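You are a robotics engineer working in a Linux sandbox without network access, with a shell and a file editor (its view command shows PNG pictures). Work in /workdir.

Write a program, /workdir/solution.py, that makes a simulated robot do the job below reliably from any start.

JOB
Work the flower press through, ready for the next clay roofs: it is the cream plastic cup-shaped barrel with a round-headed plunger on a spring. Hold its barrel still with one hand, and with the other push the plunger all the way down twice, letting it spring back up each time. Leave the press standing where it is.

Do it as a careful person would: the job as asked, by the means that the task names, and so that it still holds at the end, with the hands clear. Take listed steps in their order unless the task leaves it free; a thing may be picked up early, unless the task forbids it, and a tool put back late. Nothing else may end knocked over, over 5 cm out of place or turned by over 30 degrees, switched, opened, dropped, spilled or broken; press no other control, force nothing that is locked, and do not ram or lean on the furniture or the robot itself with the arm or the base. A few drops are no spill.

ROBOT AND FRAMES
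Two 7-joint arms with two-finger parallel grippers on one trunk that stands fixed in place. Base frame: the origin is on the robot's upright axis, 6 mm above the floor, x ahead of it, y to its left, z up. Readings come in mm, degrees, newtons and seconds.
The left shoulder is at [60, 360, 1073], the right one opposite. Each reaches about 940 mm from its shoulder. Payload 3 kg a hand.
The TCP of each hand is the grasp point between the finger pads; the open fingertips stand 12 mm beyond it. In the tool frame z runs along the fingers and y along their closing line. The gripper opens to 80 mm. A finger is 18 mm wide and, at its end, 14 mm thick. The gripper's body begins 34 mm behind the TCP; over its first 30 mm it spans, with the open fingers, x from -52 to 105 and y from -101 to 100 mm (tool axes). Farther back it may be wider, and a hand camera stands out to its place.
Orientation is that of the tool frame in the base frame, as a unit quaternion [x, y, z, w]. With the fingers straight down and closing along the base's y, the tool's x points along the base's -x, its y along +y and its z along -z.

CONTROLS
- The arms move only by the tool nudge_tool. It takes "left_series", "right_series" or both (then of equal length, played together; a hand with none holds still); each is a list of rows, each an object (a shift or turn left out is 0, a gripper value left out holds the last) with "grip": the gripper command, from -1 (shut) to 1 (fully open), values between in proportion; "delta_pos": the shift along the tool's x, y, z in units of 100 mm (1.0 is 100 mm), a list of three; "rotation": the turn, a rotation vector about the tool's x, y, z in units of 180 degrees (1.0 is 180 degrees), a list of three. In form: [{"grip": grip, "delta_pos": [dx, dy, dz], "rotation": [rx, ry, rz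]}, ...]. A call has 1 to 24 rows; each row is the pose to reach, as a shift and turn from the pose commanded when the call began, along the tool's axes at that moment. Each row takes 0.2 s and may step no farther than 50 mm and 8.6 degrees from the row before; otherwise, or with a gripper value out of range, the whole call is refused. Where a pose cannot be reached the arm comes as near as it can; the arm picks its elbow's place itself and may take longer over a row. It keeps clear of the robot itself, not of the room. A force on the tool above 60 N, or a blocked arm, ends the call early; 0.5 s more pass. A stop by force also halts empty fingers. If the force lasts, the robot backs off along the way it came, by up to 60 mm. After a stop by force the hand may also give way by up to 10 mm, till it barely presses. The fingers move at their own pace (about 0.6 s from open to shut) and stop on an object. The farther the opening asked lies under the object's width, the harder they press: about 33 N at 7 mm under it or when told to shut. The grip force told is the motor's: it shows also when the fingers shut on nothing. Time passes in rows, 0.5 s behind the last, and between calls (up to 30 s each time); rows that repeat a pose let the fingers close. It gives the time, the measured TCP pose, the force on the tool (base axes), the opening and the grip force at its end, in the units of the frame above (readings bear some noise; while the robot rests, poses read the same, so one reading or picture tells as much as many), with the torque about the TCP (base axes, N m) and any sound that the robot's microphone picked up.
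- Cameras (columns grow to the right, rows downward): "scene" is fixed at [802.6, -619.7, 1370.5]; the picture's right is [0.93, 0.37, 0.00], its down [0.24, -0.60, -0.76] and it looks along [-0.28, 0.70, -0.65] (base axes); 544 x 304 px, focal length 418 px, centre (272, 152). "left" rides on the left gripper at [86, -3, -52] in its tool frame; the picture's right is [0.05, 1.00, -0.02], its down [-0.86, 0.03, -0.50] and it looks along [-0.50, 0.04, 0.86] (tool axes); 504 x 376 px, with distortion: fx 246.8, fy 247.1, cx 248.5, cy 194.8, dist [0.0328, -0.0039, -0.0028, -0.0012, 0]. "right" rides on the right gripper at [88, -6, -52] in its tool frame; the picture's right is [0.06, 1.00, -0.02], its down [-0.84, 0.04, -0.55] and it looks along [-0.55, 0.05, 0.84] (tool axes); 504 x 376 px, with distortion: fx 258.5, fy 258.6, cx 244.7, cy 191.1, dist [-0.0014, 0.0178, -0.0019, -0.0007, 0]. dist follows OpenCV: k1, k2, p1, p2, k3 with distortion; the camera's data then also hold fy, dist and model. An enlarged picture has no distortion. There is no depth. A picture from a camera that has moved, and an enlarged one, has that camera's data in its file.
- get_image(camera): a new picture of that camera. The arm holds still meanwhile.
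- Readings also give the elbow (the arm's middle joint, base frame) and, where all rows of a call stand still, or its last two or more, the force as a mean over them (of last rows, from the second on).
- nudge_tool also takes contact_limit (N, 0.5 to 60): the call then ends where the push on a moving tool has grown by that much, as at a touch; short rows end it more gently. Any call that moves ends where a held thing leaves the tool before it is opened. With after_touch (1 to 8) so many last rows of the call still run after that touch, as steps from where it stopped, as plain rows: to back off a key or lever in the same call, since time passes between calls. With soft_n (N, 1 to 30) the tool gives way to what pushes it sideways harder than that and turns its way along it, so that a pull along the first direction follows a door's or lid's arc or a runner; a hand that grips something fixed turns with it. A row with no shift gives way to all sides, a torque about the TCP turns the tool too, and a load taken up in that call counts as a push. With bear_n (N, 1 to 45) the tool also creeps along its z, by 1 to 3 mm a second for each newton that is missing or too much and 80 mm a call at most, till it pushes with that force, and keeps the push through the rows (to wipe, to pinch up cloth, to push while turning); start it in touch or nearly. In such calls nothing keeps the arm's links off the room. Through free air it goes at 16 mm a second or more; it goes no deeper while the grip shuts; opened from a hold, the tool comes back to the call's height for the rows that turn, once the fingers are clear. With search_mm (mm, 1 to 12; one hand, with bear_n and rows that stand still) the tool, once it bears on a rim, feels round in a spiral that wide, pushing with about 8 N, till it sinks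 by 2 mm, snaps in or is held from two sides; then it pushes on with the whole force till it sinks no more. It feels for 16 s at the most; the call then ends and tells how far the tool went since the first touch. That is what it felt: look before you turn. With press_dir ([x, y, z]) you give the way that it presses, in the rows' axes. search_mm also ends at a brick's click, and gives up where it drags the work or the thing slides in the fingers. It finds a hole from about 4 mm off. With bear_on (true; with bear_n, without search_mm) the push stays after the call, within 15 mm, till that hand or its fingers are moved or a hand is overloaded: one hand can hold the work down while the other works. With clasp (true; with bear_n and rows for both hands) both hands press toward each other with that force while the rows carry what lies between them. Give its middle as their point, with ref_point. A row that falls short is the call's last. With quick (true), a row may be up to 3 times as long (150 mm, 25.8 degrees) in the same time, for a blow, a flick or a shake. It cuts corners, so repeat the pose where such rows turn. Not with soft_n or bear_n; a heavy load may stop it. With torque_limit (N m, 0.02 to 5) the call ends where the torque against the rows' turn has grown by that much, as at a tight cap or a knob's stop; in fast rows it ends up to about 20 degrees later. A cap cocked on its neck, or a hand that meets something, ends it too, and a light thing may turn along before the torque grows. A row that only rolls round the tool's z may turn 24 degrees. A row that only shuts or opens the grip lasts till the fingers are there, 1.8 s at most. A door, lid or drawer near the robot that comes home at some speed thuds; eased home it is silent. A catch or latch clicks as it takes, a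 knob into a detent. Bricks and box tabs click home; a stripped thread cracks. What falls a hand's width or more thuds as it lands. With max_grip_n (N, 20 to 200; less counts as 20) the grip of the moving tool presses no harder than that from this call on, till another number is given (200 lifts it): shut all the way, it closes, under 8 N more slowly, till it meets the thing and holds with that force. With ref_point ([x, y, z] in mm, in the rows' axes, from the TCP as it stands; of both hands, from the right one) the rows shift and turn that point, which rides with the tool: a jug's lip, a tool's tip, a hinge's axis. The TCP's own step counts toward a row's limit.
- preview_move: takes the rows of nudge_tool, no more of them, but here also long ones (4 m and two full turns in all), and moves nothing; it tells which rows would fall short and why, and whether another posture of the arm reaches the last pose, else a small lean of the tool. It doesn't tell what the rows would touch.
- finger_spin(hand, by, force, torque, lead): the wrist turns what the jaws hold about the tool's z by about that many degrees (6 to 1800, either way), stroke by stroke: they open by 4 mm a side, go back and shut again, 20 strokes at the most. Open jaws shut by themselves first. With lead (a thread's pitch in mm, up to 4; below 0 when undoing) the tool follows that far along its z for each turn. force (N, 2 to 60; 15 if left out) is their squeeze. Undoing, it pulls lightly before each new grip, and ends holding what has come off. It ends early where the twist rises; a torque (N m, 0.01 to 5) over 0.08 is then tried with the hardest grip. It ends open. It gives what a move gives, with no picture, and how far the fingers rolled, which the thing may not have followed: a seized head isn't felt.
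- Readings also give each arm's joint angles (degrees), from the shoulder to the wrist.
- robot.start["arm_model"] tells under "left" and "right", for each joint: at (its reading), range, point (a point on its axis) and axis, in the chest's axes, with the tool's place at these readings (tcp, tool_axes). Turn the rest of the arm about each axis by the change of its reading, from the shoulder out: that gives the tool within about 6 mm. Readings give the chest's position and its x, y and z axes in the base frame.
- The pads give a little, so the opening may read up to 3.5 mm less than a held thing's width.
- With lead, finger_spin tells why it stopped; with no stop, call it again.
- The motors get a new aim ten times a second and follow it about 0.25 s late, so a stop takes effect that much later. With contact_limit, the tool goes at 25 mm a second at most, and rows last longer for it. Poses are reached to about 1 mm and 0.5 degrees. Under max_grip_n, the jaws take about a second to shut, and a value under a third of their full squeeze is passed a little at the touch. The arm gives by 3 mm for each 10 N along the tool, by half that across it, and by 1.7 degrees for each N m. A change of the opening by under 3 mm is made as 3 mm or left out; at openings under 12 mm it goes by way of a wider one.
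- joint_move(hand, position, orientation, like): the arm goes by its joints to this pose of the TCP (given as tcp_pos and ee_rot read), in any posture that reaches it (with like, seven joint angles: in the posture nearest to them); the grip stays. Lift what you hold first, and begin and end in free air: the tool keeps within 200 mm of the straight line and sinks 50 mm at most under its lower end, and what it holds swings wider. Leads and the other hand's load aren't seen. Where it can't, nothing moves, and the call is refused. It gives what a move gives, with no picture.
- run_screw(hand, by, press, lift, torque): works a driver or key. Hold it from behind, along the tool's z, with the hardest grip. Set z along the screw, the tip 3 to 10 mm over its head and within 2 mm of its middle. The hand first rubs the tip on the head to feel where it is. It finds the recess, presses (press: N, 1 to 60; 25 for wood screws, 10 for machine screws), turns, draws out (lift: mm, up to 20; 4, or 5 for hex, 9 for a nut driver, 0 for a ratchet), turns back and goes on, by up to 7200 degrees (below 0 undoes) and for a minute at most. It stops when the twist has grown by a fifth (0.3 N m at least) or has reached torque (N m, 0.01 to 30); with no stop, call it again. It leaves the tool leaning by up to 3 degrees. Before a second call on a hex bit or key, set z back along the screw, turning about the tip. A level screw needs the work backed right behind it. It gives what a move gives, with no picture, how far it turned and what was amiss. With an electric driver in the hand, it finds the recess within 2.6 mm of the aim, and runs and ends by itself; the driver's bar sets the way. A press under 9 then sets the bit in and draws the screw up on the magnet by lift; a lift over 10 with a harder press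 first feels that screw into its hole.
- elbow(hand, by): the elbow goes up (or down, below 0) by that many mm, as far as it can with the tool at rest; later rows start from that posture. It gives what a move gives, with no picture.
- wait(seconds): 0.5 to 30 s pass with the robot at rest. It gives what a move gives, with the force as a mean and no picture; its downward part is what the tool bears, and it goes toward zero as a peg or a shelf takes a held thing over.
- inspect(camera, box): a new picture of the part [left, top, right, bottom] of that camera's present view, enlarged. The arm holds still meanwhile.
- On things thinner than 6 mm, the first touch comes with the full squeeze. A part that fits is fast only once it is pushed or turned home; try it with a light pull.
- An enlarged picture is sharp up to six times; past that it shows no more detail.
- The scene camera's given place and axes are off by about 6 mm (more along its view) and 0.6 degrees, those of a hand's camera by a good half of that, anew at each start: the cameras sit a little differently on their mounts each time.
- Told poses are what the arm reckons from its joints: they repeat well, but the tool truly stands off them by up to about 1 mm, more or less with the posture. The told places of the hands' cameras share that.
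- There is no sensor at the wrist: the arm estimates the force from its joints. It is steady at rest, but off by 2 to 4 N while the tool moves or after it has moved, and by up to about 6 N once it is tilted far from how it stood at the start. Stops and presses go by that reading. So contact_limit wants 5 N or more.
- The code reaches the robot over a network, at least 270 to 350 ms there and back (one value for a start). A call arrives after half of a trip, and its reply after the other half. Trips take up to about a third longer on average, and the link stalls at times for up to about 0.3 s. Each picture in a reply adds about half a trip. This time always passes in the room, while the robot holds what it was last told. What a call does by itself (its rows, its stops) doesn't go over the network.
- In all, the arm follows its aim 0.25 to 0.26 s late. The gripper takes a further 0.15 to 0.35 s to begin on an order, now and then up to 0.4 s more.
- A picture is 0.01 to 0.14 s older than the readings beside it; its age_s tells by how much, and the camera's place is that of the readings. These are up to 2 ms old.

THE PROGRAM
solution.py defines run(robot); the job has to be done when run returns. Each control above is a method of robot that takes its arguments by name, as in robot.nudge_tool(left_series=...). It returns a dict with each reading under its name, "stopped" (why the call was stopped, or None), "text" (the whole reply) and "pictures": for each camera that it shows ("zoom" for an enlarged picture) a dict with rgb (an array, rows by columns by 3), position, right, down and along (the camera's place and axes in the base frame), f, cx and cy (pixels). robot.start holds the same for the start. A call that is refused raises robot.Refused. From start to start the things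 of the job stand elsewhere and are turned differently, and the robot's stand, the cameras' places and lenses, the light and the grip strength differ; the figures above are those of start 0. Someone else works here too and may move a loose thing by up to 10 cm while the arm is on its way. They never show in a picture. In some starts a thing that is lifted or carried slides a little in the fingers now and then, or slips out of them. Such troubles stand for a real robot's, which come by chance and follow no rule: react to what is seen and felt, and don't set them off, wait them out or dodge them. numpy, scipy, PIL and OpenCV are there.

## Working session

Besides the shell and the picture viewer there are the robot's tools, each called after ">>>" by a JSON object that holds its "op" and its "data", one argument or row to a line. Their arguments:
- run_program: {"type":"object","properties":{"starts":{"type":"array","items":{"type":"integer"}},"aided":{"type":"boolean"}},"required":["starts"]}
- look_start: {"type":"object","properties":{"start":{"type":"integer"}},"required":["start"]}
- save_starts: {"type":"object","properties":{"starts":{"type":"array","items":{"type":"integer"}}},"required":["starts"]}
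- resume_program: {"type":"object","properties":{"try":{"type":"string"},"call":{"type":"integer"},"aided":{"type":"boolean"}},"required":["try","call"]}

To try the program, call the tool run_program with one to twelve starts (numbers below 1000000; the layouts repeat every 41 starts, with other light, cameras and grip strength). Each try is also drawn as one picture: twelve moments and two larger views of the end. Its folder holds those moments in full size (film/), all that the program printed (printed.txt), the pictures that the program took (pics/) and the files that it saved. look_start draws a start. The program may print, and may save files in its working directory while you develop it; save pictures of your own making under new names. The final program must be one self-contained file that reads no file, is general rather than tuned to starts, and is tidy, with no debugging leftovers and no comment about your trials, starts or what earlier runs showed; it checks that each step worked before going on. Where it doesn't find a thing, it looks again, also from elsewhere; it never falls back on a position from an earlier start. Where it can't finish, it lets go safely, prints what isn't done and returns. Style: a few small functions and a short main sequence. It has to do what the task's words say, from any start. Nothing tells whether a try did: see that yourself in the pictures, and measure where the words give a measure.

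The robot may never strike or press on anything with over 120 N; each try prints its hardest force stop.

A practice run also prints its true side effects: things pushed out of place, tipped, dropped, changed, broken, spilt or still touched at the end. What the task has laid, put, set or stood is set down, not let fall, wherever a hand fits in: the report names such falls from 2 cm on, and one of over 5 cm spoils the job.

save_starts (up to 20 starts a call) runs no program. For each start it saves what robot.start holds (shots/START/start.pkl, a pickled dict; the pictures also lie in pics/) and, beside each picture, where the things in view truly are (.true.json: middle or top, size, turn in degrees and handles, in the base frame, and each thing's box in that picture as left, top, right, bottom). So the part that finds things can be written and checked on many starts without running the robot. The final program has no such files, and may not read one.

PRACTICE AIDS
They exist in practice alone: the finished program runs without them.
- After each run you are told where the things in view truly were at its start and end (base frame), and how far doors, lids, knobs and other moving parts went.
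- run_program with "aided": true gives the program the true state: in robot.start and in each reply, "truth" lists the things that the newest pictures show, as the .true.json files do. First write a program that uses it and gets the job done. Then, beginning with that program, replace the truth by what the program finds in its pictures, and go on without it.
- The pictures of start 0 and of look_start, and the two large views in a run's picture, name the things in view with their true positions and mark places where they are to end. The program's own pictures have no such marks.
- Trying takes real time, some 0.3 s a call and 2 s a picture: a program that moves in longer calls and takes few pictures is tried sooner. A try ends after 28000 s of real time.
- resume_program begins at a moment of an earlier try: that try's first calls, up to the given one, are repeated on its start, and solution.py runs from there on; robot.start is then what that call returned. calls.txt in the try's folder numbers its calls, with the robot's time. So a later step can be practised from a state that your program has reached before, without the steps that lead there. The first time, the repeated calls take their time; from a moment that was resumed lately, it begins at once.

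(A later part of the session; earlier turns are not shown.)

View /workdir/pics/b.png

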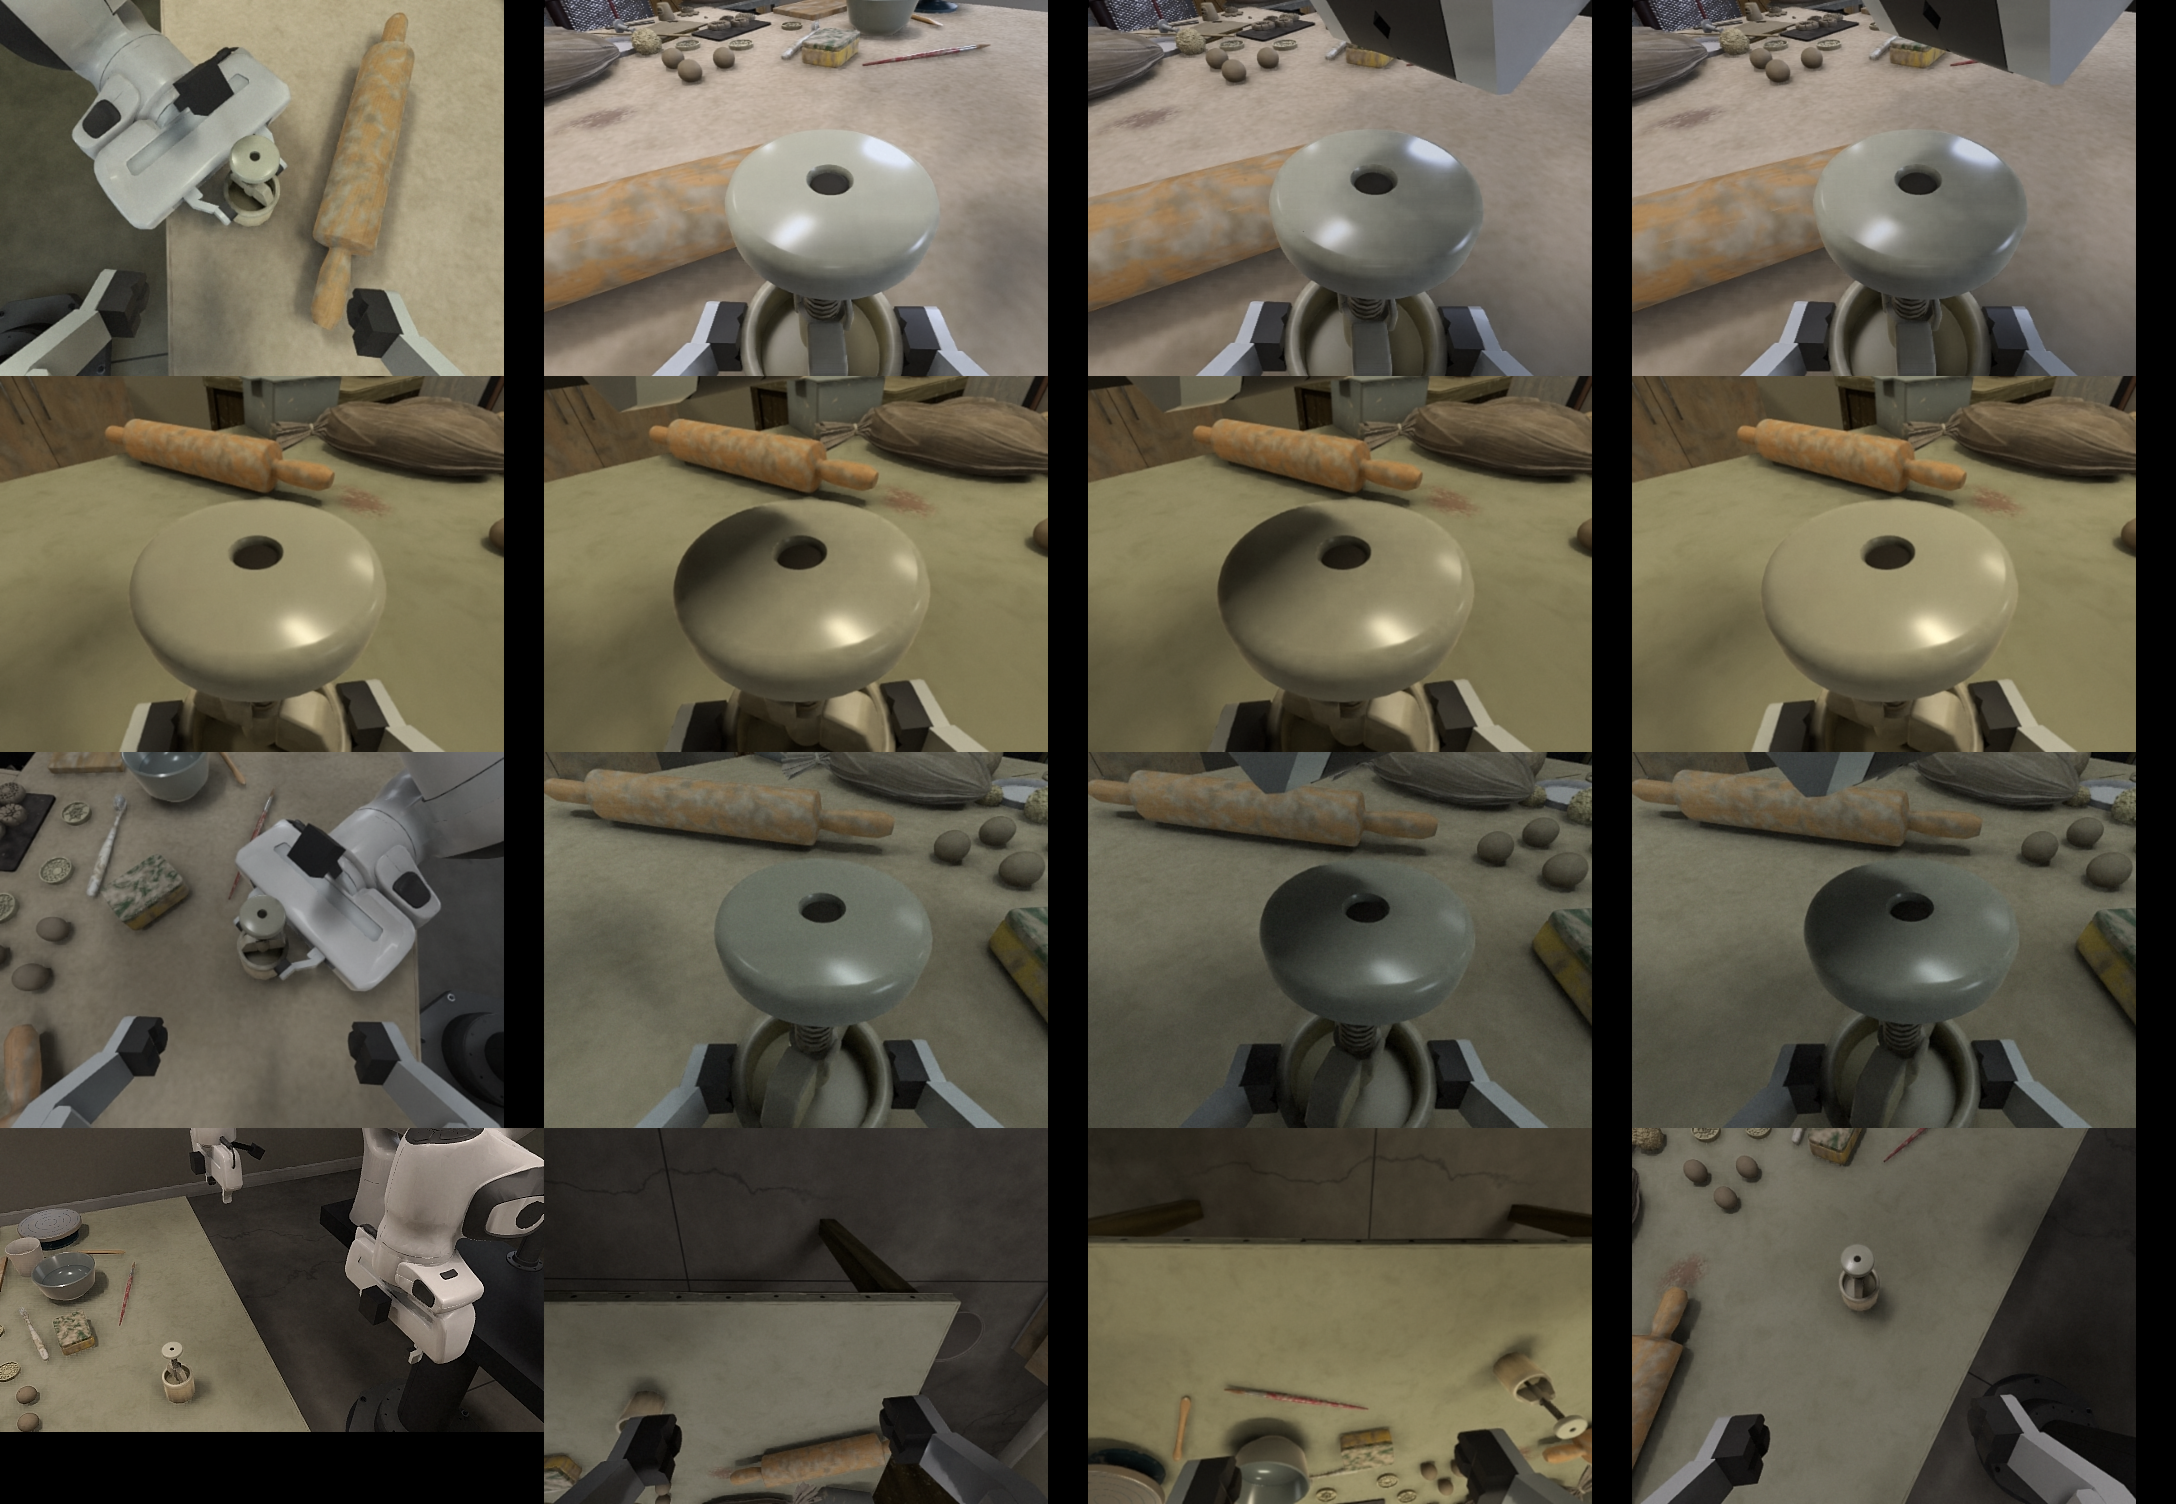

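>>> {"op": "run_program", "data": {
  "starts": [1003,2517,38211,47790,120456,233371,350019,471102,598765,640033,777777,912345]
}}

```text
start 1003: the program ran to its end; ended at 115 s after 54 calls; force stops 0; side effects: none; picture: runs/020_start1003/film.png
truly, at the start (base frame, mm): flower press middle [754.0, 46.0, 756.0], turned -22.0 degrees; flower press plunger middle [754.0, 46.0, 802.0], slid to -0.0 (shut 0.0, open 33.0); slip brush middle [885.0, -227.0, 719.0], turned -85.0 degrees
truly, at the end (base frame, mm): flower press middle [753.0, 46.0, 756.0], turned -23.0 degrees; flower press plunger middle [753.0, 46.0, 802.0], slid to -0.0 (shut 0.0, open 33.0); rolling pin middle [923.0, 310.0, 742.0], turned -134.0 degrees; table sponge middle [934.0, -88.0, 731.0]; slip brush middle [885.0, -227.0, 719.0], turned -85.0 degrees; water bowl middle [982.0, -232.0, 749.0], turned -57.0 degrees
truly, parts that move: flower press plunger slides from 0 (shut) to 33 (open) mm: -0 at the start, -0 to 26.9 on the way, -0 at the end
Plunger pushed to its stop: 27 mm down at 47 N.
Plunger pushed to its stop: 27 mm down at 49 N.
Done: the plunger sprang back after both strokes and the press stands where it stood.

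start 2517: the program ran to its end; ended at 101 s after 46 calls; force stops 0; side effects: none; picture: runs/020_start2517/film.png
truly, at the start (base frame, mm): flower press middle [637.0, 166.0, 758.0], turned 118.0 degrees; flower press plunger middle [637.0, 166.0, 804.0], slid to -0.0 (shut 0.0, open 33.0)
truly, at the end (base frame, mm): flower press middle [637.0, 165.0, 758.0], turned 118.0 degrees; flower press plunger middle [637.0, 165.0, 804.0], slid to -0.0 (shut 0.0, open 33.0); rolling pin middle [838.0, 388.0, 745.0], turned -75.0 degrees
truly, parts that move: flower press plunger slides from 0 (shut) to 33 (open) mm: -0 at the start, -0 to 26.9 on the way, -0 at the end
Plunger pushed to its stop: 27 mm down at 23 N.
Plunger pushed to its stop: 27 mm down at 23 N.
Done: the plunger sprang back after both strokes and the press stands where it stood.

start 38211: the program ran to its end; ended at 102 s after 47 calls; force stops 0; side effects: none; picture: runs/020_start38211/film.png
truly, at the start (base frame, mm): flower press middle [646.0, 106.0, 745.0], turned -11.0 degrees; flower press plunger middle [646.0, 106.0, 791.0], slid to -0.0 (shut 0.0, open 33.0); rolling pin middle [669.0, 330.0, 731.0], turned -53.0 degrees; slip brush middle [846.0, -234.0, 708.0], turned -98.0 degrees; table sponge middle [935.0, -62.0, 720.0]; water bowl middle [965.0, -221.0, 738.0], turned -91.0 degrees
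truly, at the end (base frame, mm): flower press middle [646.0, 105.0, 745.0], turned -11.0 degrees; flower press plunger middle [646.0, 105.0, 791.0], slid to -0.0 (shut 0.0, open 33.0); rolling pin middle [669.0, 330.0, 731.0], turned -53.0 degrees
truly, parts that move: flower press plunger slides from 0 (shut) to 33 (open) mm: -0 at the start, -0 to 26.9 on the way, -0 at the end
Plunger pushed to its stop: 27 mm down at 25 N.
Plunger pushed to its stop: 27 mm down at 32 N.
Done: the plunger sprang back after both strokes and the press stands where it stood.

start 47790: the program ran to its end; ended at 107 s after 47 calls; force stops 0; side effects: none; picture: runs/020_start47790/film.png
truly, at the start (base frame, mm): flower press middle [638.0, 54.0, 761.0], turned -167.0 degrees; flower press plunger middle [638.0, 54.0, 806.0], slid to -0.0 (shut 0.0, open 33.0); rolling pin middle [812.0, 59.0, 746.0], turned -35.0 degrees
truly, at the end (base frame, mm): flower press middle [638.0, 54.0, 761.0], turned -167.0 degrees; flower press plunger middle [638.0, 54.0, 806.0], slid to -0.0 (shut 0.0, open 33.0); rolling pin middle [812.0, 59.0, 746.0], turned -35.0 degrees; slip brush middle [761.0, -373.0, 724.0], turned -85.0 degrees; table sponge middle [892.0, -315.0, 735.0]
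truly, parts that move: flower press plunger slides from 0 (shut) to 33 (open) mm: -0 at the start, -0 to 26.9 on the way, -0 at the end
Plunger pushed to its stop: 27 mm down at 30 N.
Plunger pushed to its stop: 27 mm down at 23 N.
Done: the plunger sprang back after both strokes and the press stands where it stood.

start 120456: the program ran to its end; ended at 109 s after 52 calls; force stops 0; side effects: none; picture: runs/020_start120456/film.png
truly, at the start (base frame, mm): flower press middle [803.0, -80.0, 760.0], turned -77.0 degrees; flower press plunger middle [803.0, -80.0, 806.0], slid to -0.0 (shut 0.0, open 33.0); rolling pin middle [946.0, 222.0, 747.0], turned -60.0 degrees; slip brush middle [836.0, -273.0, 724.0], turned -102.0 degrees
truly, at the end (base frame, mm): flower press middle [803.0, -80.0, 760.0], turned -76.0 degrees; flower press plunger middle [803.0, -80.0, 806.0], slid to -0.0 (shut 0.0, open 33.0); slip brush middle [836.0, -273.0, 724.0], turned -102.0 degrees; rolling pin middle [946.0, 222.0, 747.0], turned -60.0 degrees; table sponge middle [972.0, -156.0, 735.0]; clay ball middle [1085.0, -24.0, 733.0]; water bowl middle [982.0, -381.0, 750.0], turned -88.0 degrees; clay ball middle [1084.0, -89.0, 733.0]; wooden modelling tool middle [909.0, -452.0, 724.0], turned -57.0 degrees
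truly, parts that move: flower press plunger slides from 0 (shut) to 33 (open) mm: -0 at the start, -0 to 26.9 on the way, -0 at the end
Plunger pushed to its stop: 28 mm down at 31 N.
Plunger pushed to its stop: 28 mm down at 30 N.
Done: the plunger sprang back after both strokes and the press stands where it stood.

start 233371: the program ran to its end; ended at 99 s after 47 calls; force stops 0; side effects: none; picture: runs/020_start233371/film.png
truly, at the start (base frame, mm): flower press middle [646.0, 106.0, 745.0], turned -11.0 degrees; flower press plunger middle [646.0, 106.0, 791.0], slid to -0.0 (shut 0.0, open 33.0); rolling pin middle [669.0, 330.0, 731.0], turned -53.0 degrees
truly, at the end (base frame, mm): flower press middle [647.0, 105.0, 745.0], turned -11.0 degrees; flower press plunger middle [647.0, 105.0, 791.0], slid to -0.0 (shut 0.0, open 33.0); rolling pin middle [669.0, 330.0, 731.0], turned -53.0 degrees
truly, parts that move: flower press plunger slides from 0 (shut) to 33 (open) mm: -0 at the start, -0 to 26.9 on the way, -0 at the end
Plunger pushed to its stop: 27 mm down at 30 N.
Plunger pushed to its stop: 27 mm down at 22 N.
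Done: the plunger sprang back after both strokes and the press stands where it stood.

start 350019: the program ran to its end; ended at 104 s after 51 calls; force stops 0; side effects: none; picture: runs/020_start350019/film.png
truly, at the start (base frame, mm): flower press middle [736.0, 179.0, 760.0], turned -172.0 degrees; flower press plunger middle [736.0, 179.0, 806.0], slid to -0.0 (shut 0.0, open 33.0); slip brush middle [861.0, -195.0, 723.0], turned -63.0 degrees
truly, at the end (base frame, mm): flower press middle [736.0, 179.0, 760.0], turned -173.0 degrees; flower press plunger middle [736.0, 179.0, 806.0], slid to -0.0 (shut 0.0, open 33.0); rolling pin middle [918.0, 440.0, 744.0], turned -34.0 degrees; slip brush middle [861.0, -195.0, 723.0], turned -63.0 degrees; table sponge middle [986.0, -31.0, 735.0]
truly, parts that move: flower press plunger slides from 0 (shut) to 33 (open) mm: -0 at the start, -0 to 26.9 on the way, -0 at the end
Plunger pushed to its stop: 27 mm down at 43 N.
Plunger pushed to its stop: 27 mm down at 37 N.
Done: the plunger sprang back after both strokes and the press stands where it stood.

start 471102: the program ran to its end; ended at 104 s after 49 calls; force stops 0; side effects: none; picture: runs/020_start471102/film.png
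truly, at the start (base frame, mm): flower press middle [635.0, -35.0, 751.0], turned 164.0 degrees; flower press plunger middle [635.0, -35.0, 797.0], slid to -0.0 (shut 0.0, open 33.0); slip brush middle [776.0, -332.0, 714.0], turned -75.0 degrees; wooden modelling tool middle [781.0, -546.0, 715.0], turned -5.0 degrees; table sponge middle [866.0, -176.0, 726.0]; rolling pin middle [966.0, 273.0, 739.0], turned -62.0 degrees; water bowl middle [920.0, -372.0, 741.0], turned -92.0 degrees
truly, at the end (base frame, mm): flower press middle [636.0, -35.0, 751.0], turned 164.0 degrees; flower press plunger middle [636.0, -35.0, 797.0], slid to -0.0 (shut 0.0, open 33.0); slip brush middle [776.0, -332.0, 714.0], turned -75.0 degrees; table sponge middle [866.0, -176.0, 726.0]; water bowl middle [920.0, -372.0, 741.0], turned -92.0 degrees
truly, parts that move: flower press plunger slides from 0 (shut) to 33 (open) mm: -0 at the start, -0 to 26.9 on the way, -0 at the end
Plunger pushed to its stop: 27 mm down at 36 N.
Plunger pushed to its stop: 27 mm down at 30 N.
Done: the plunger sprang back after both strokes and the press stands where it stood.

start 598765: the program ran to its end; ended at 112 s after 52 calls; force stops 0; side effects: none; picture: runs/020_start598765/film.png
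truly, at the start (base frame, mm): flower press middle [609.0, 277.0, 742.0], turned 99.0 degrees; flower press plunger middle [609.0, 277.0, 788.0], slid to -0.0 (shut 0.0, open 33.0); rolling pin middle [781.0, 393.0, 728.0], turned -112.0 degrees
truly, at the end (base frame, mm): flower press middle [609.0, 277.0, 742.0], turned 99.0 degrees; flower press plunger middle [609.0, 277.0, 788.0], slid to -0.0 (shut 0.0, open 33.0); rolling pin middle [781.0, 393.0, 728.0], turned -112.0 degrees
truly, parts that move: flower press plunger slides from 0 (shut) to 33 (open) mm: -0 at the start, -0 to 26.9 on the way, -0 at the end
Plunger pushed to its stop: 28 mm down at 33 N.
Plunger pushed to its stop: 28 mm down at 32 N.
Done: the plunger sprang back after both strokes and the press stands where it stood.

start 640033: the program ran to its end; ended at 104 s after 51 calls; force stops 0; side effects: none; picture: runs/020_start640033/film.png
truly, at the start (base frame, mm): flower press middle [605.0, 130.0, 758.0], turned 28.0 degrees; flower press plunger middle [605.0, 130.0, 804.0], slid to -0.0 (shut 0.0, open 33.0); rolling pin middle [779.0, 358.0, 745.0], turned -25.0 degrees; slip brush middle [862.0, -177.0, 721.0], turned -80.0 degrees
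truly, at the end (base frame, mm): flower press middle [605.0, 130.0, 758.0], turned 28.0 degrees; flower press plunger middle [605.0, 130.0, 804.0], slid to -0.0 (shut 0.0, open 33.0); rolling pin middle [779.0, 358.0, 745.0], turned -25.0 degrees
truly, parts that move: flower press plunger slides from 0 (shut) to 33 (open) mm: -0 at the start, -0 to 26.9 on the way, -0 at the end
Plunger pushed to its stop: 27 mm down at 50 N.
Plunger pushed to its stop: 27 mm down at 43 N.
Done: the plunger sprang back after both strokes and the press stands where it stood.

start 777777: the program ran to its end; ended at 110 s after 52 calls; force stops 0; side effects: none; picture: runs/020_start777777/film.png
truly, at the start (base frame, mm): flower press middle [773.0, -192.0, 749.0], turned 150.0 degrees; flower press plunger middle [773.0, -192.0, 795.0], slid to -0.0 (shut 0.0, open 33.0); slip brush middle [854.0, -260.0, 713.0], turned -72.0 degrees
truly, at the end (base frame, mm): flower press middle [773.0, -192.0, 749.0], turned 150.0 degrees; flower press plunger middle [773.0, -192.0, 795.0], slid to -0.0 (shut 0.0, open 33.0); slip brush middle [854.0, -260.0, 713.0], turned -72.0 degrees; table sponge middle [923.0, -171.0, 724.0]; water bowl middle [973.0, -309.0, 740.0], turned -68.0 degrees; wooden modelling tool middle [958.0, -480.0, 713.0], turned -30.0 degrees; toothbrush middle [1034.0, -173.0, 716.0], turned -71.0 degrees
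truly, parts that move: flower press plunger slides from 0 (shut) to 33 (open) mm: -0 at the start, -0 to 26.9 on the way, -0 at the end
Plunger pushed to its stop: 28 mm down at 30 N.
Plunger pushed to its stop: 28 mm down at 30 N.
Done: the plunger sprang back after both strokes and the press stands where it stood.

start 912345: the program ran to its end; ended at 115 s after 54 calls; force stops 0; side effects: none; picture: runs/020_start912345/film.png
truly, at the start (base frame, mm): flower press middle [839.0, 5.0, 742.0], turned 12.0 degrees; flower press plunger middle [839.0, 5.0, 787.0], slid to -0.0 (shut 0.0, open 33.0); slip brush middle [835.0, -191.0, 705.0], turned -94.0 degrees
truly, at the end (base frame, mm): flower press middle [840.0, 5.0, 742.0], turned 12.0 degrees; flower press plunger middle [840.0, 5.0, 787.0], slid to -0.0 (shut 0.0, open 33.0); slip brush middle [835.0, -191.0, 705.0], turned -94.0 degrees; rolling pin middle [989.0, 330.0, 728.0], turned -136.0 degrees; table sponge middle [973.0, -96.0, 716.0]; clay ball middle [1083.0, 82.0, 714.0]; water bowl middle [1003.0, -271.0, 734.0], turned -76.0 degrees; clay ball middle [1087.0, 17.0, 714.0]; toothbrush middle [1074.0, -159.0, 708.0], turned -74.0 degrees; clay ball middle [1153.0, 66.0, 714.0]
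truly, parts that move: flower press plunger slides from 0 (shut) to 33 (open) mm: -0 at the start, -0 to 26.9 on the way, -0 at the end
Plunger pushed to its stop: 28 mm down at 33 N.
Plunger pushed to its stop: 28 mm down at 34 N.
Done: the plunger sprang back after both strokes and the press stands where it stood.
```

>>> {"op": "run_program", "data": {
  "starts": [73,114,76,80,50,42,5551,66602,181818,292929,808080,999999]
}}

```text
start 73: the program ran to its end; ended at 107 s after 51 calls; force stops 0; side effects: none; picture: runs/021_start73/film.png
truly, at the start (base frame, mm): flower press middle [679.0, 286.0, 755.0], turned -136.0 degrees; flower press plunger middle [679.0, 286.0, 800.0], slid to -0.0 (shut 0.0, open 33.0); slip brush middle [822.0, -177.0, 718.0], turned -122.0 degrees
truly, at the end (base frame, mm): flower press middle [679.0, 286.0, 755.0], turned -136.0 degrees; flower press plunger middle [679.0, 286.0, 800.0], slid to -0.0 (shut 0.0, open 33.0); rolling pin middle [818.0, 338.0, 743.0], turned -116.0 degrees
truly, parts that move: flower press plunger slides from 0 (shut) to 33 (open) mm: -0 at the start, -0 to 26.9 on the way, -0 at the end
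Plunger pushed to its stop: 27 mm down at 25 N.
Plunger pushed to its stop: 27 mm down at 31 N.
Done: the plunger sprang back after both strokes and the press stands where it stood.

start 114: the program ran to its end; ended at 113 s after 56 calls; force stops 0; side effects: none; picture: runs/021_start114/film.png
truly, at the start (base frame, mm): flower press middle [679.0, 286.0, 755.0], turned -136.0 degrees; flower press plunger middle [679.0, 286.0, 800.0], slid to -0.0 (shut 0.0, open 33.0)
truly, at the end (base frame, mm): flower press middle [679.0, 286.0, 755.0], turned -136.0 degrees; flower press plunger middle [679.0, 286.0, 800.0], slid to -0.0 (shut 0.0, open 33.0); rolling pin middle [818.0, 338.0, 743.0], turned -116.0 degrees
truly, parts that move: flower press plunger slides from 0 (shut) to 33 (open) mm: -0 at the start, -0 to 26.9 on the way, -0 at the end
Plunger pushed to its stop: 27 mm down at 41 N.
Plunger pushed to its stop: 27 mm down at 41 N.
Done: the plunger sprang back after both strokes and the press stands where it stood.

start 76: the program ran to its end; ended at 112 s after 54 calls; force stops 0; side effects: none; picture: runs/021_start76/film.png
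truly, at the start (base frame, mm): flower press middle [771.0, -22.0, 749.0], turned 24.0 degrees; flower press plunger middle [771.0, -22.0, 795.0], slid to -0.0 (shut 0.0, open 33.0)
truly, at the end (base frame, mm): flower press middle [772.0, -22.0, 749.0], turned 23.0 degrees; flower press plunger middle [772.0, -22.0, 795.0], slid to -0.0 (shut 0.0, open 33.0); rolling pin middle [954.0, 285.0, 736.0], turned -77.0 degrees; slip brush middle [802.0, -370.0, 712.0], turned -110.0 degrees; table sponge middle [937.0, -263.0, 724.0]; clay ball middle [1035.0, -67.0, 721.0]
truly, parts that move: flower press plunger slides from 0 (shut) to 33 (open) mm: -0 at the start, -0 to 26.9 on the way, -0 at the end
Plunger pushed to its stop: 27 mm down at 39 N.
Plunger pushed to its stop: 27 mm down at 40 N.
Done: the plunger sprang back after both strokes and the press stands where it stood.

start 80: the program ran to its end; ended at 114 s after 55 calls; force stops 0; side effects: none; picture: runs/021_start80/film.png
truly, at the start (base frame, mm): flower press middle [803.0, -80.0, 760.0], turned -76.0 degrees; flower press plunger middle [803.0, -80.0, 806.0], slid to -0.0 (shut 0.0, open 33.0); slip brush middle [836.0, -273.0, 724.0], turned -102.0 degrees
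truly, at the end (base frame, mm): flower press middle [804.0, -80.0, 760.0], turned -76.0 degrees; flower press plunger middle [804.0, -80.0, 806.0], slid to -0.0 (shut 0.0, open 33.0); slip brush middle [836.0, -273.0, 724.0], turned -102.0 degrees; rolling pin middle [946.0, 223.0, 747.0], turned -60.0 degrees; table sponge middle [972.0, -155.0, 735.0]; clay ball middle [1086.0, -24.0, 733.0]; water bowl middle [983.0, -381.0, 750.0], turned -88.0 degrees; clay ball middle [1084.0, -89.0, 733.0]; wooden modelling tool middle [909.0, -451.0, 724.0], turned -57.0 degrees
truly, parts that move: flower press plunger slides from 0 (shut) to 33 (open) mm: -0 at the start, -0 to 26.9 on the way, -0 at the end
Plunger pushed to its stop: 27 mm down at 42 N.
Plunger pushed to its stop: 27 mm down at 35 N.
Done: the plunger sprang back after both strokes and the press stands where it stood.

start 50: the program ran to its end; ended at 105 s after 50 calls; force stops 0; side effects: none; picture: runs/021_start50/film.png
truly, at the start (base frame, mm): flower press middle [748.0, 175.0, 745.0], turned 97.0 degrees; flower press plunger middle [748.0, 175.0, 791.0], slid to -0.0 (shut 0.0, open 33.0); slip brush middle [889.0, -173.0, 709.0], turned -84.0 degrees; table sponge middle [954.0, -38.0, 720.0]
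truly, at the end (base frame, mm): flower press middle [747.0, 175.0, 745.0], turned 97.0 degrees; flower press plunger middle [747.0, 175.0, 791.0], slid to -0.0 (shut 0.0, open 33.0); rolling pin middle [924.0, 386.0, 729.0], turned -136.0 degrees; table sponge middle [954.0, -38.0, 720.0]; slip brush middle [889.0, -173.0, 709.0], turned -84.0 degrees
truly, parts that move: flower press plunger slides from 0 (shut) to 33 (open) mm: -0 at the start, -0 to 26.9 on the way, -0 at the end
Plunger pushed to its stop: 27 mm down at 34 N.
Plunger pushed to its stop: 27 mm down at 32 N.
Done: the plunger sprang back after both strokes and the press stands where it stood.

start 42: the program ran to its end; ended at 99 s after 48 calls; force stops 0; side effects: none; picture: runs/021_start42/film.png
truly, at the start (base frame, mm): flower press middle [609.0, 277.0, 742.0], turned 99.0 degrees; flower press plunger middle [609.0, 277.0, 788.0], slid to -0.0 (shut 0.0, open 33.0)
truly, at the end (base frame, mm): flower press middle [609.0, 277.0, 742.0], turned 99.0 degrees; flower press plunger middle [609.0, 277.0, 788.0], slid to -0.0 (shut 0.0, open 33.0); rolling pin middle [781.0, 392.0, 728.0], turned -112.0 degrees
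truly, parts that move: flower press plunger slides from 0 (shut) to 33 (open) mm: -0 at the start, -0 to 26.9 on the way, -0 at the end
Plunger pushed to its stop: 28 mm down at 20 N.
Plunger pushed to its stop: 28 mm down at 21 N.
Done: the plunger sprang back after both strokes and the press stands where it stood.

start 5551: the program ran to its end; ended at 103 s after 52 calls; force stops 0; side effects: none; picture: runs/021_start5551/film.png
truly, at the start (base frame, mm): flower press middle [637.0, 166.0, 758.0], turned 118.0 degrees; flower press plunger middle [637.0, 166.0, 804.0], slid to -0.0 (shut 0.0, open 33.0); slip brush middle [837.0, -210.0, 722.0], turned -88.0 degrees
truly, at the end (base frame, mm): flower press middle [636.0, 166.0, 758.0], turned 118.0 degrees; flower press plunger middle [636.0, 166.0, 804.0], slid to -0.0 (shut 0.0, open 33.0); rolling pin middle [838.0, 388.0, 745.0], turned -75.0 degrees; table sponge middle [924.0, -93.0, 733.0]; slip brush middle [837.0, -210.0, 722.0], turned -88.0 degrees
truly, parts that move: flower press plunger slides from 0 (shut) to 33 (open) mm: -0 at the start, -0 to 26.9 on the way, -0 at the end
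Plunger pushed to its stop: 27 mm down at 50 N.
Plunger pushed to its stop: 27 mm down at 50 N.
Done: the plunger sprang back after both strokes and the press stands where it stood.

start 66602: the program ran to its end; ended at 112 s after 54 calls; force stops 0; side effects: none; picture: runs/021_start66602/film.png
truly, at the start (base frame, mm): flower press middle [706.0, 23.0, 759.0], turned 12.0 degrees; flower press plunger middle [706.0, 23.0, 804.0], slid to -0.0 (shut 0.0, open 33.0); slip brush middle [791.0, -336.0, 722.0], turned -103.0 degrees; table sponge middle [899.0, -244.0, 733.0]
truly, at the end (base frame, mm): flower press middle [706.0, 23.0, 759.0], turned 11.0 degrees; flower press plunger middle [706.0, 23.0, 804.0], slid to -0.0 (shut 0.0, open 33.0); slip brush middle [791.0, -336.0, 722.0], turned -103.0 degrees; table sponge middle [899.0, -244.0, 733.0]; rolling pin middle [992.0, 77.0, 743.0], turned -91.0 degrees
truly, parts that move: flower press plunger slides from 0 (shut) to 33 (open) mm: -0 at the start, -0 to 26.9 on the way, -0 at the end
Plunger pushed to its stop: 28 mm down at 46 N.
Plunger pushed to its stop: 28 mm down at 47 N.
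Done: the plunger sprang back after both strokes and the press stands where it stood.

start 181818: the program ran to its end; ended at 98 s after 48 calls; force stops 0; side effects: none; picture: runs/021_start181818/film.png
truly, at the start (base frame, mm): flower press middle [761.0, -80.0, 745.0], turned 54.0 degrees; flower press plunger middle [761.0, -80.0, 791.0], slid to -0.0 (shut 0.0, open 33.0)
truly, at the end (base frame, mm): flower press middle [760.0, -80.0, 745.0], turned 54.0 degrees; flower press plunger middle [760.0, -80.0, 791.0], slid to -0.0 (shut 0.0, open 33.0); slip brush middle [867.0, -164.0, 709.0], turned -73.0 degrees; table sponge middle [946.0, -38.0, 720.0]; rolling pin middle [884.0, 347.0, 730.0], turned -42.0 degrees; clay ball middle [1037.0, 143.0, 718.0]; clay ball middle [1049.0, 79.0, 718.0]; water bowl middle [1013.0, -235.0, 738.0], turned -71.0 degrees
truly, parts that move: flower press plunger slides from 0 (shut) to 33 (open) mm: -0 at the start, -0 to 26.9 on the way, -0 at the end
Plunger pushed to its stop: 27 mm down at 22 N.
Plunger pushed to its stop: 27 mm down at 22 N.
Done: the plunger sprang back after both strokes and the press stands where it stood.

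start 292929: the program ran to its end; ended at 103 s after 47 calls; force stops 0; side effects: none; picture: runs/021_start292929/film.png
truly, at the start (base frame, mm): flower press middle [638.0, 54.0, 761.0], turned -167.0 degrees; flower press plunger middle [638.0, 54.0, 806.0], slid to -0.0 (shut 0.0, open 33.0); slip brush middle [761.0, -373.0, 724.0], turned -85.0 degrees
truly, at the end (base frame, mm): flower press middle [638.0, 53.0, 761.0], turned -166.0 degrees; flower press plunger middle [638.0, 53.0, 806.0], slid to -0.0 (shut 0.0, open 33.0); rolling pin middle [812.0, 59.0, 746.0], turned -35.0 degrees
truly, parts that move: flower press plunger slides from 0 (shut) to 33 (open) mm: -0 at the start, -0 to 26.9 on the way, -0 at the end
Plunger pushed to its stop: 28 mm down at 26 N.
Plunger pushed to its stop: 28 mm down at 21 N.
Done: the plunger sprang back after both strokes and the press stands where it stood.

start 808080: the program ran to its end; ended at 100 s after 48 calls; force stops 0; side effects: none; picture: runs/021_start808080/film.png
truly, at the start (base frame, mm): flower press middle [736.0, 19.0, 756.0], turned -173.0 degrees; flower press plunger middle [736.0, 19.0, 802.0], slid to -0.0 (shut 0.0, open 33.0); slip brush middle [811.0, -245.0, 720.0], turned -94.0 degrees; water bowl middle [916.0, -283.0, 749.0], turned -119.0 degrees
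truly, at the end (base frame, mm): flower press middle [737.0, 19.0, 756.0], turned -173.0 degrees; flower press plunger middle [737.0, 19.0, 802.0], slid to -0.0 (shut 0.0, open 33.0); rolling pin middle [916.0, 258.0, 744.0], turned -36.0 degrees; slip brush middle [811.0, -245.0, 720.0], turned -94.0 degrees; table sponge middle [915.0, -96.0, 731.0]; water bowl middle [916.0, -283.0, 749.0], turned -119.0 degrees; clay ball middle [1035.0, 68.0, 729.0]
truly, parts that move: flower press plunger slides from 0 (shut) to 33 (open) mm: -0 at the start, -0 to 26.9 on the way, -0 at the end
Plunger pushed to its stop: 27 mm down at 23 N.
Plunger pushed to its stop: 27 mm down at 23 N.
Done: the plunger sprang back after both strokes and the press stands where it stood.

start 999999: the program ran to its end; ended at 106 s after 50 calls; force stops 0; side effects: none; picture: runs/021_start999999/film.png
truly, at the start (base frame, mm): flower press middle [748.0, 175.0, 745.0], turned 97.0 degrees; flower press plunger middle [748.0, 175.0, 791.0], slid to -0.0 (shut 0.0, open 33.0)
truly, at the end (base frame, mm): flower press middle [749.0, 175.0, 745.0], turned 97.0 degrees; flower press plunger middle [749.0, 175.0, 791.0], slid to -0.0 (shut 0.0, open 33.0); rolling pin middle [924.0, 386.0, 729.0], turned -136.0 degrees; table sponge middle [954.0, -38.0, 720.0]; slip brush middle [889.0, -173.0, 709.0], turned -84.0 degrees
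truly, parts that move: flower press plunger slides from 0 (shut) to 33 (open) mm: -0 at the start, -0 to 26.9 on the way, -0 at the end
Plunger pushed to its stop: 27 mm down at 32 N.
Plunger pushed to its stop: 27 mm down at 33 N.
Done: the plunger sprang back after both strokes and the press stands where it stood.
```

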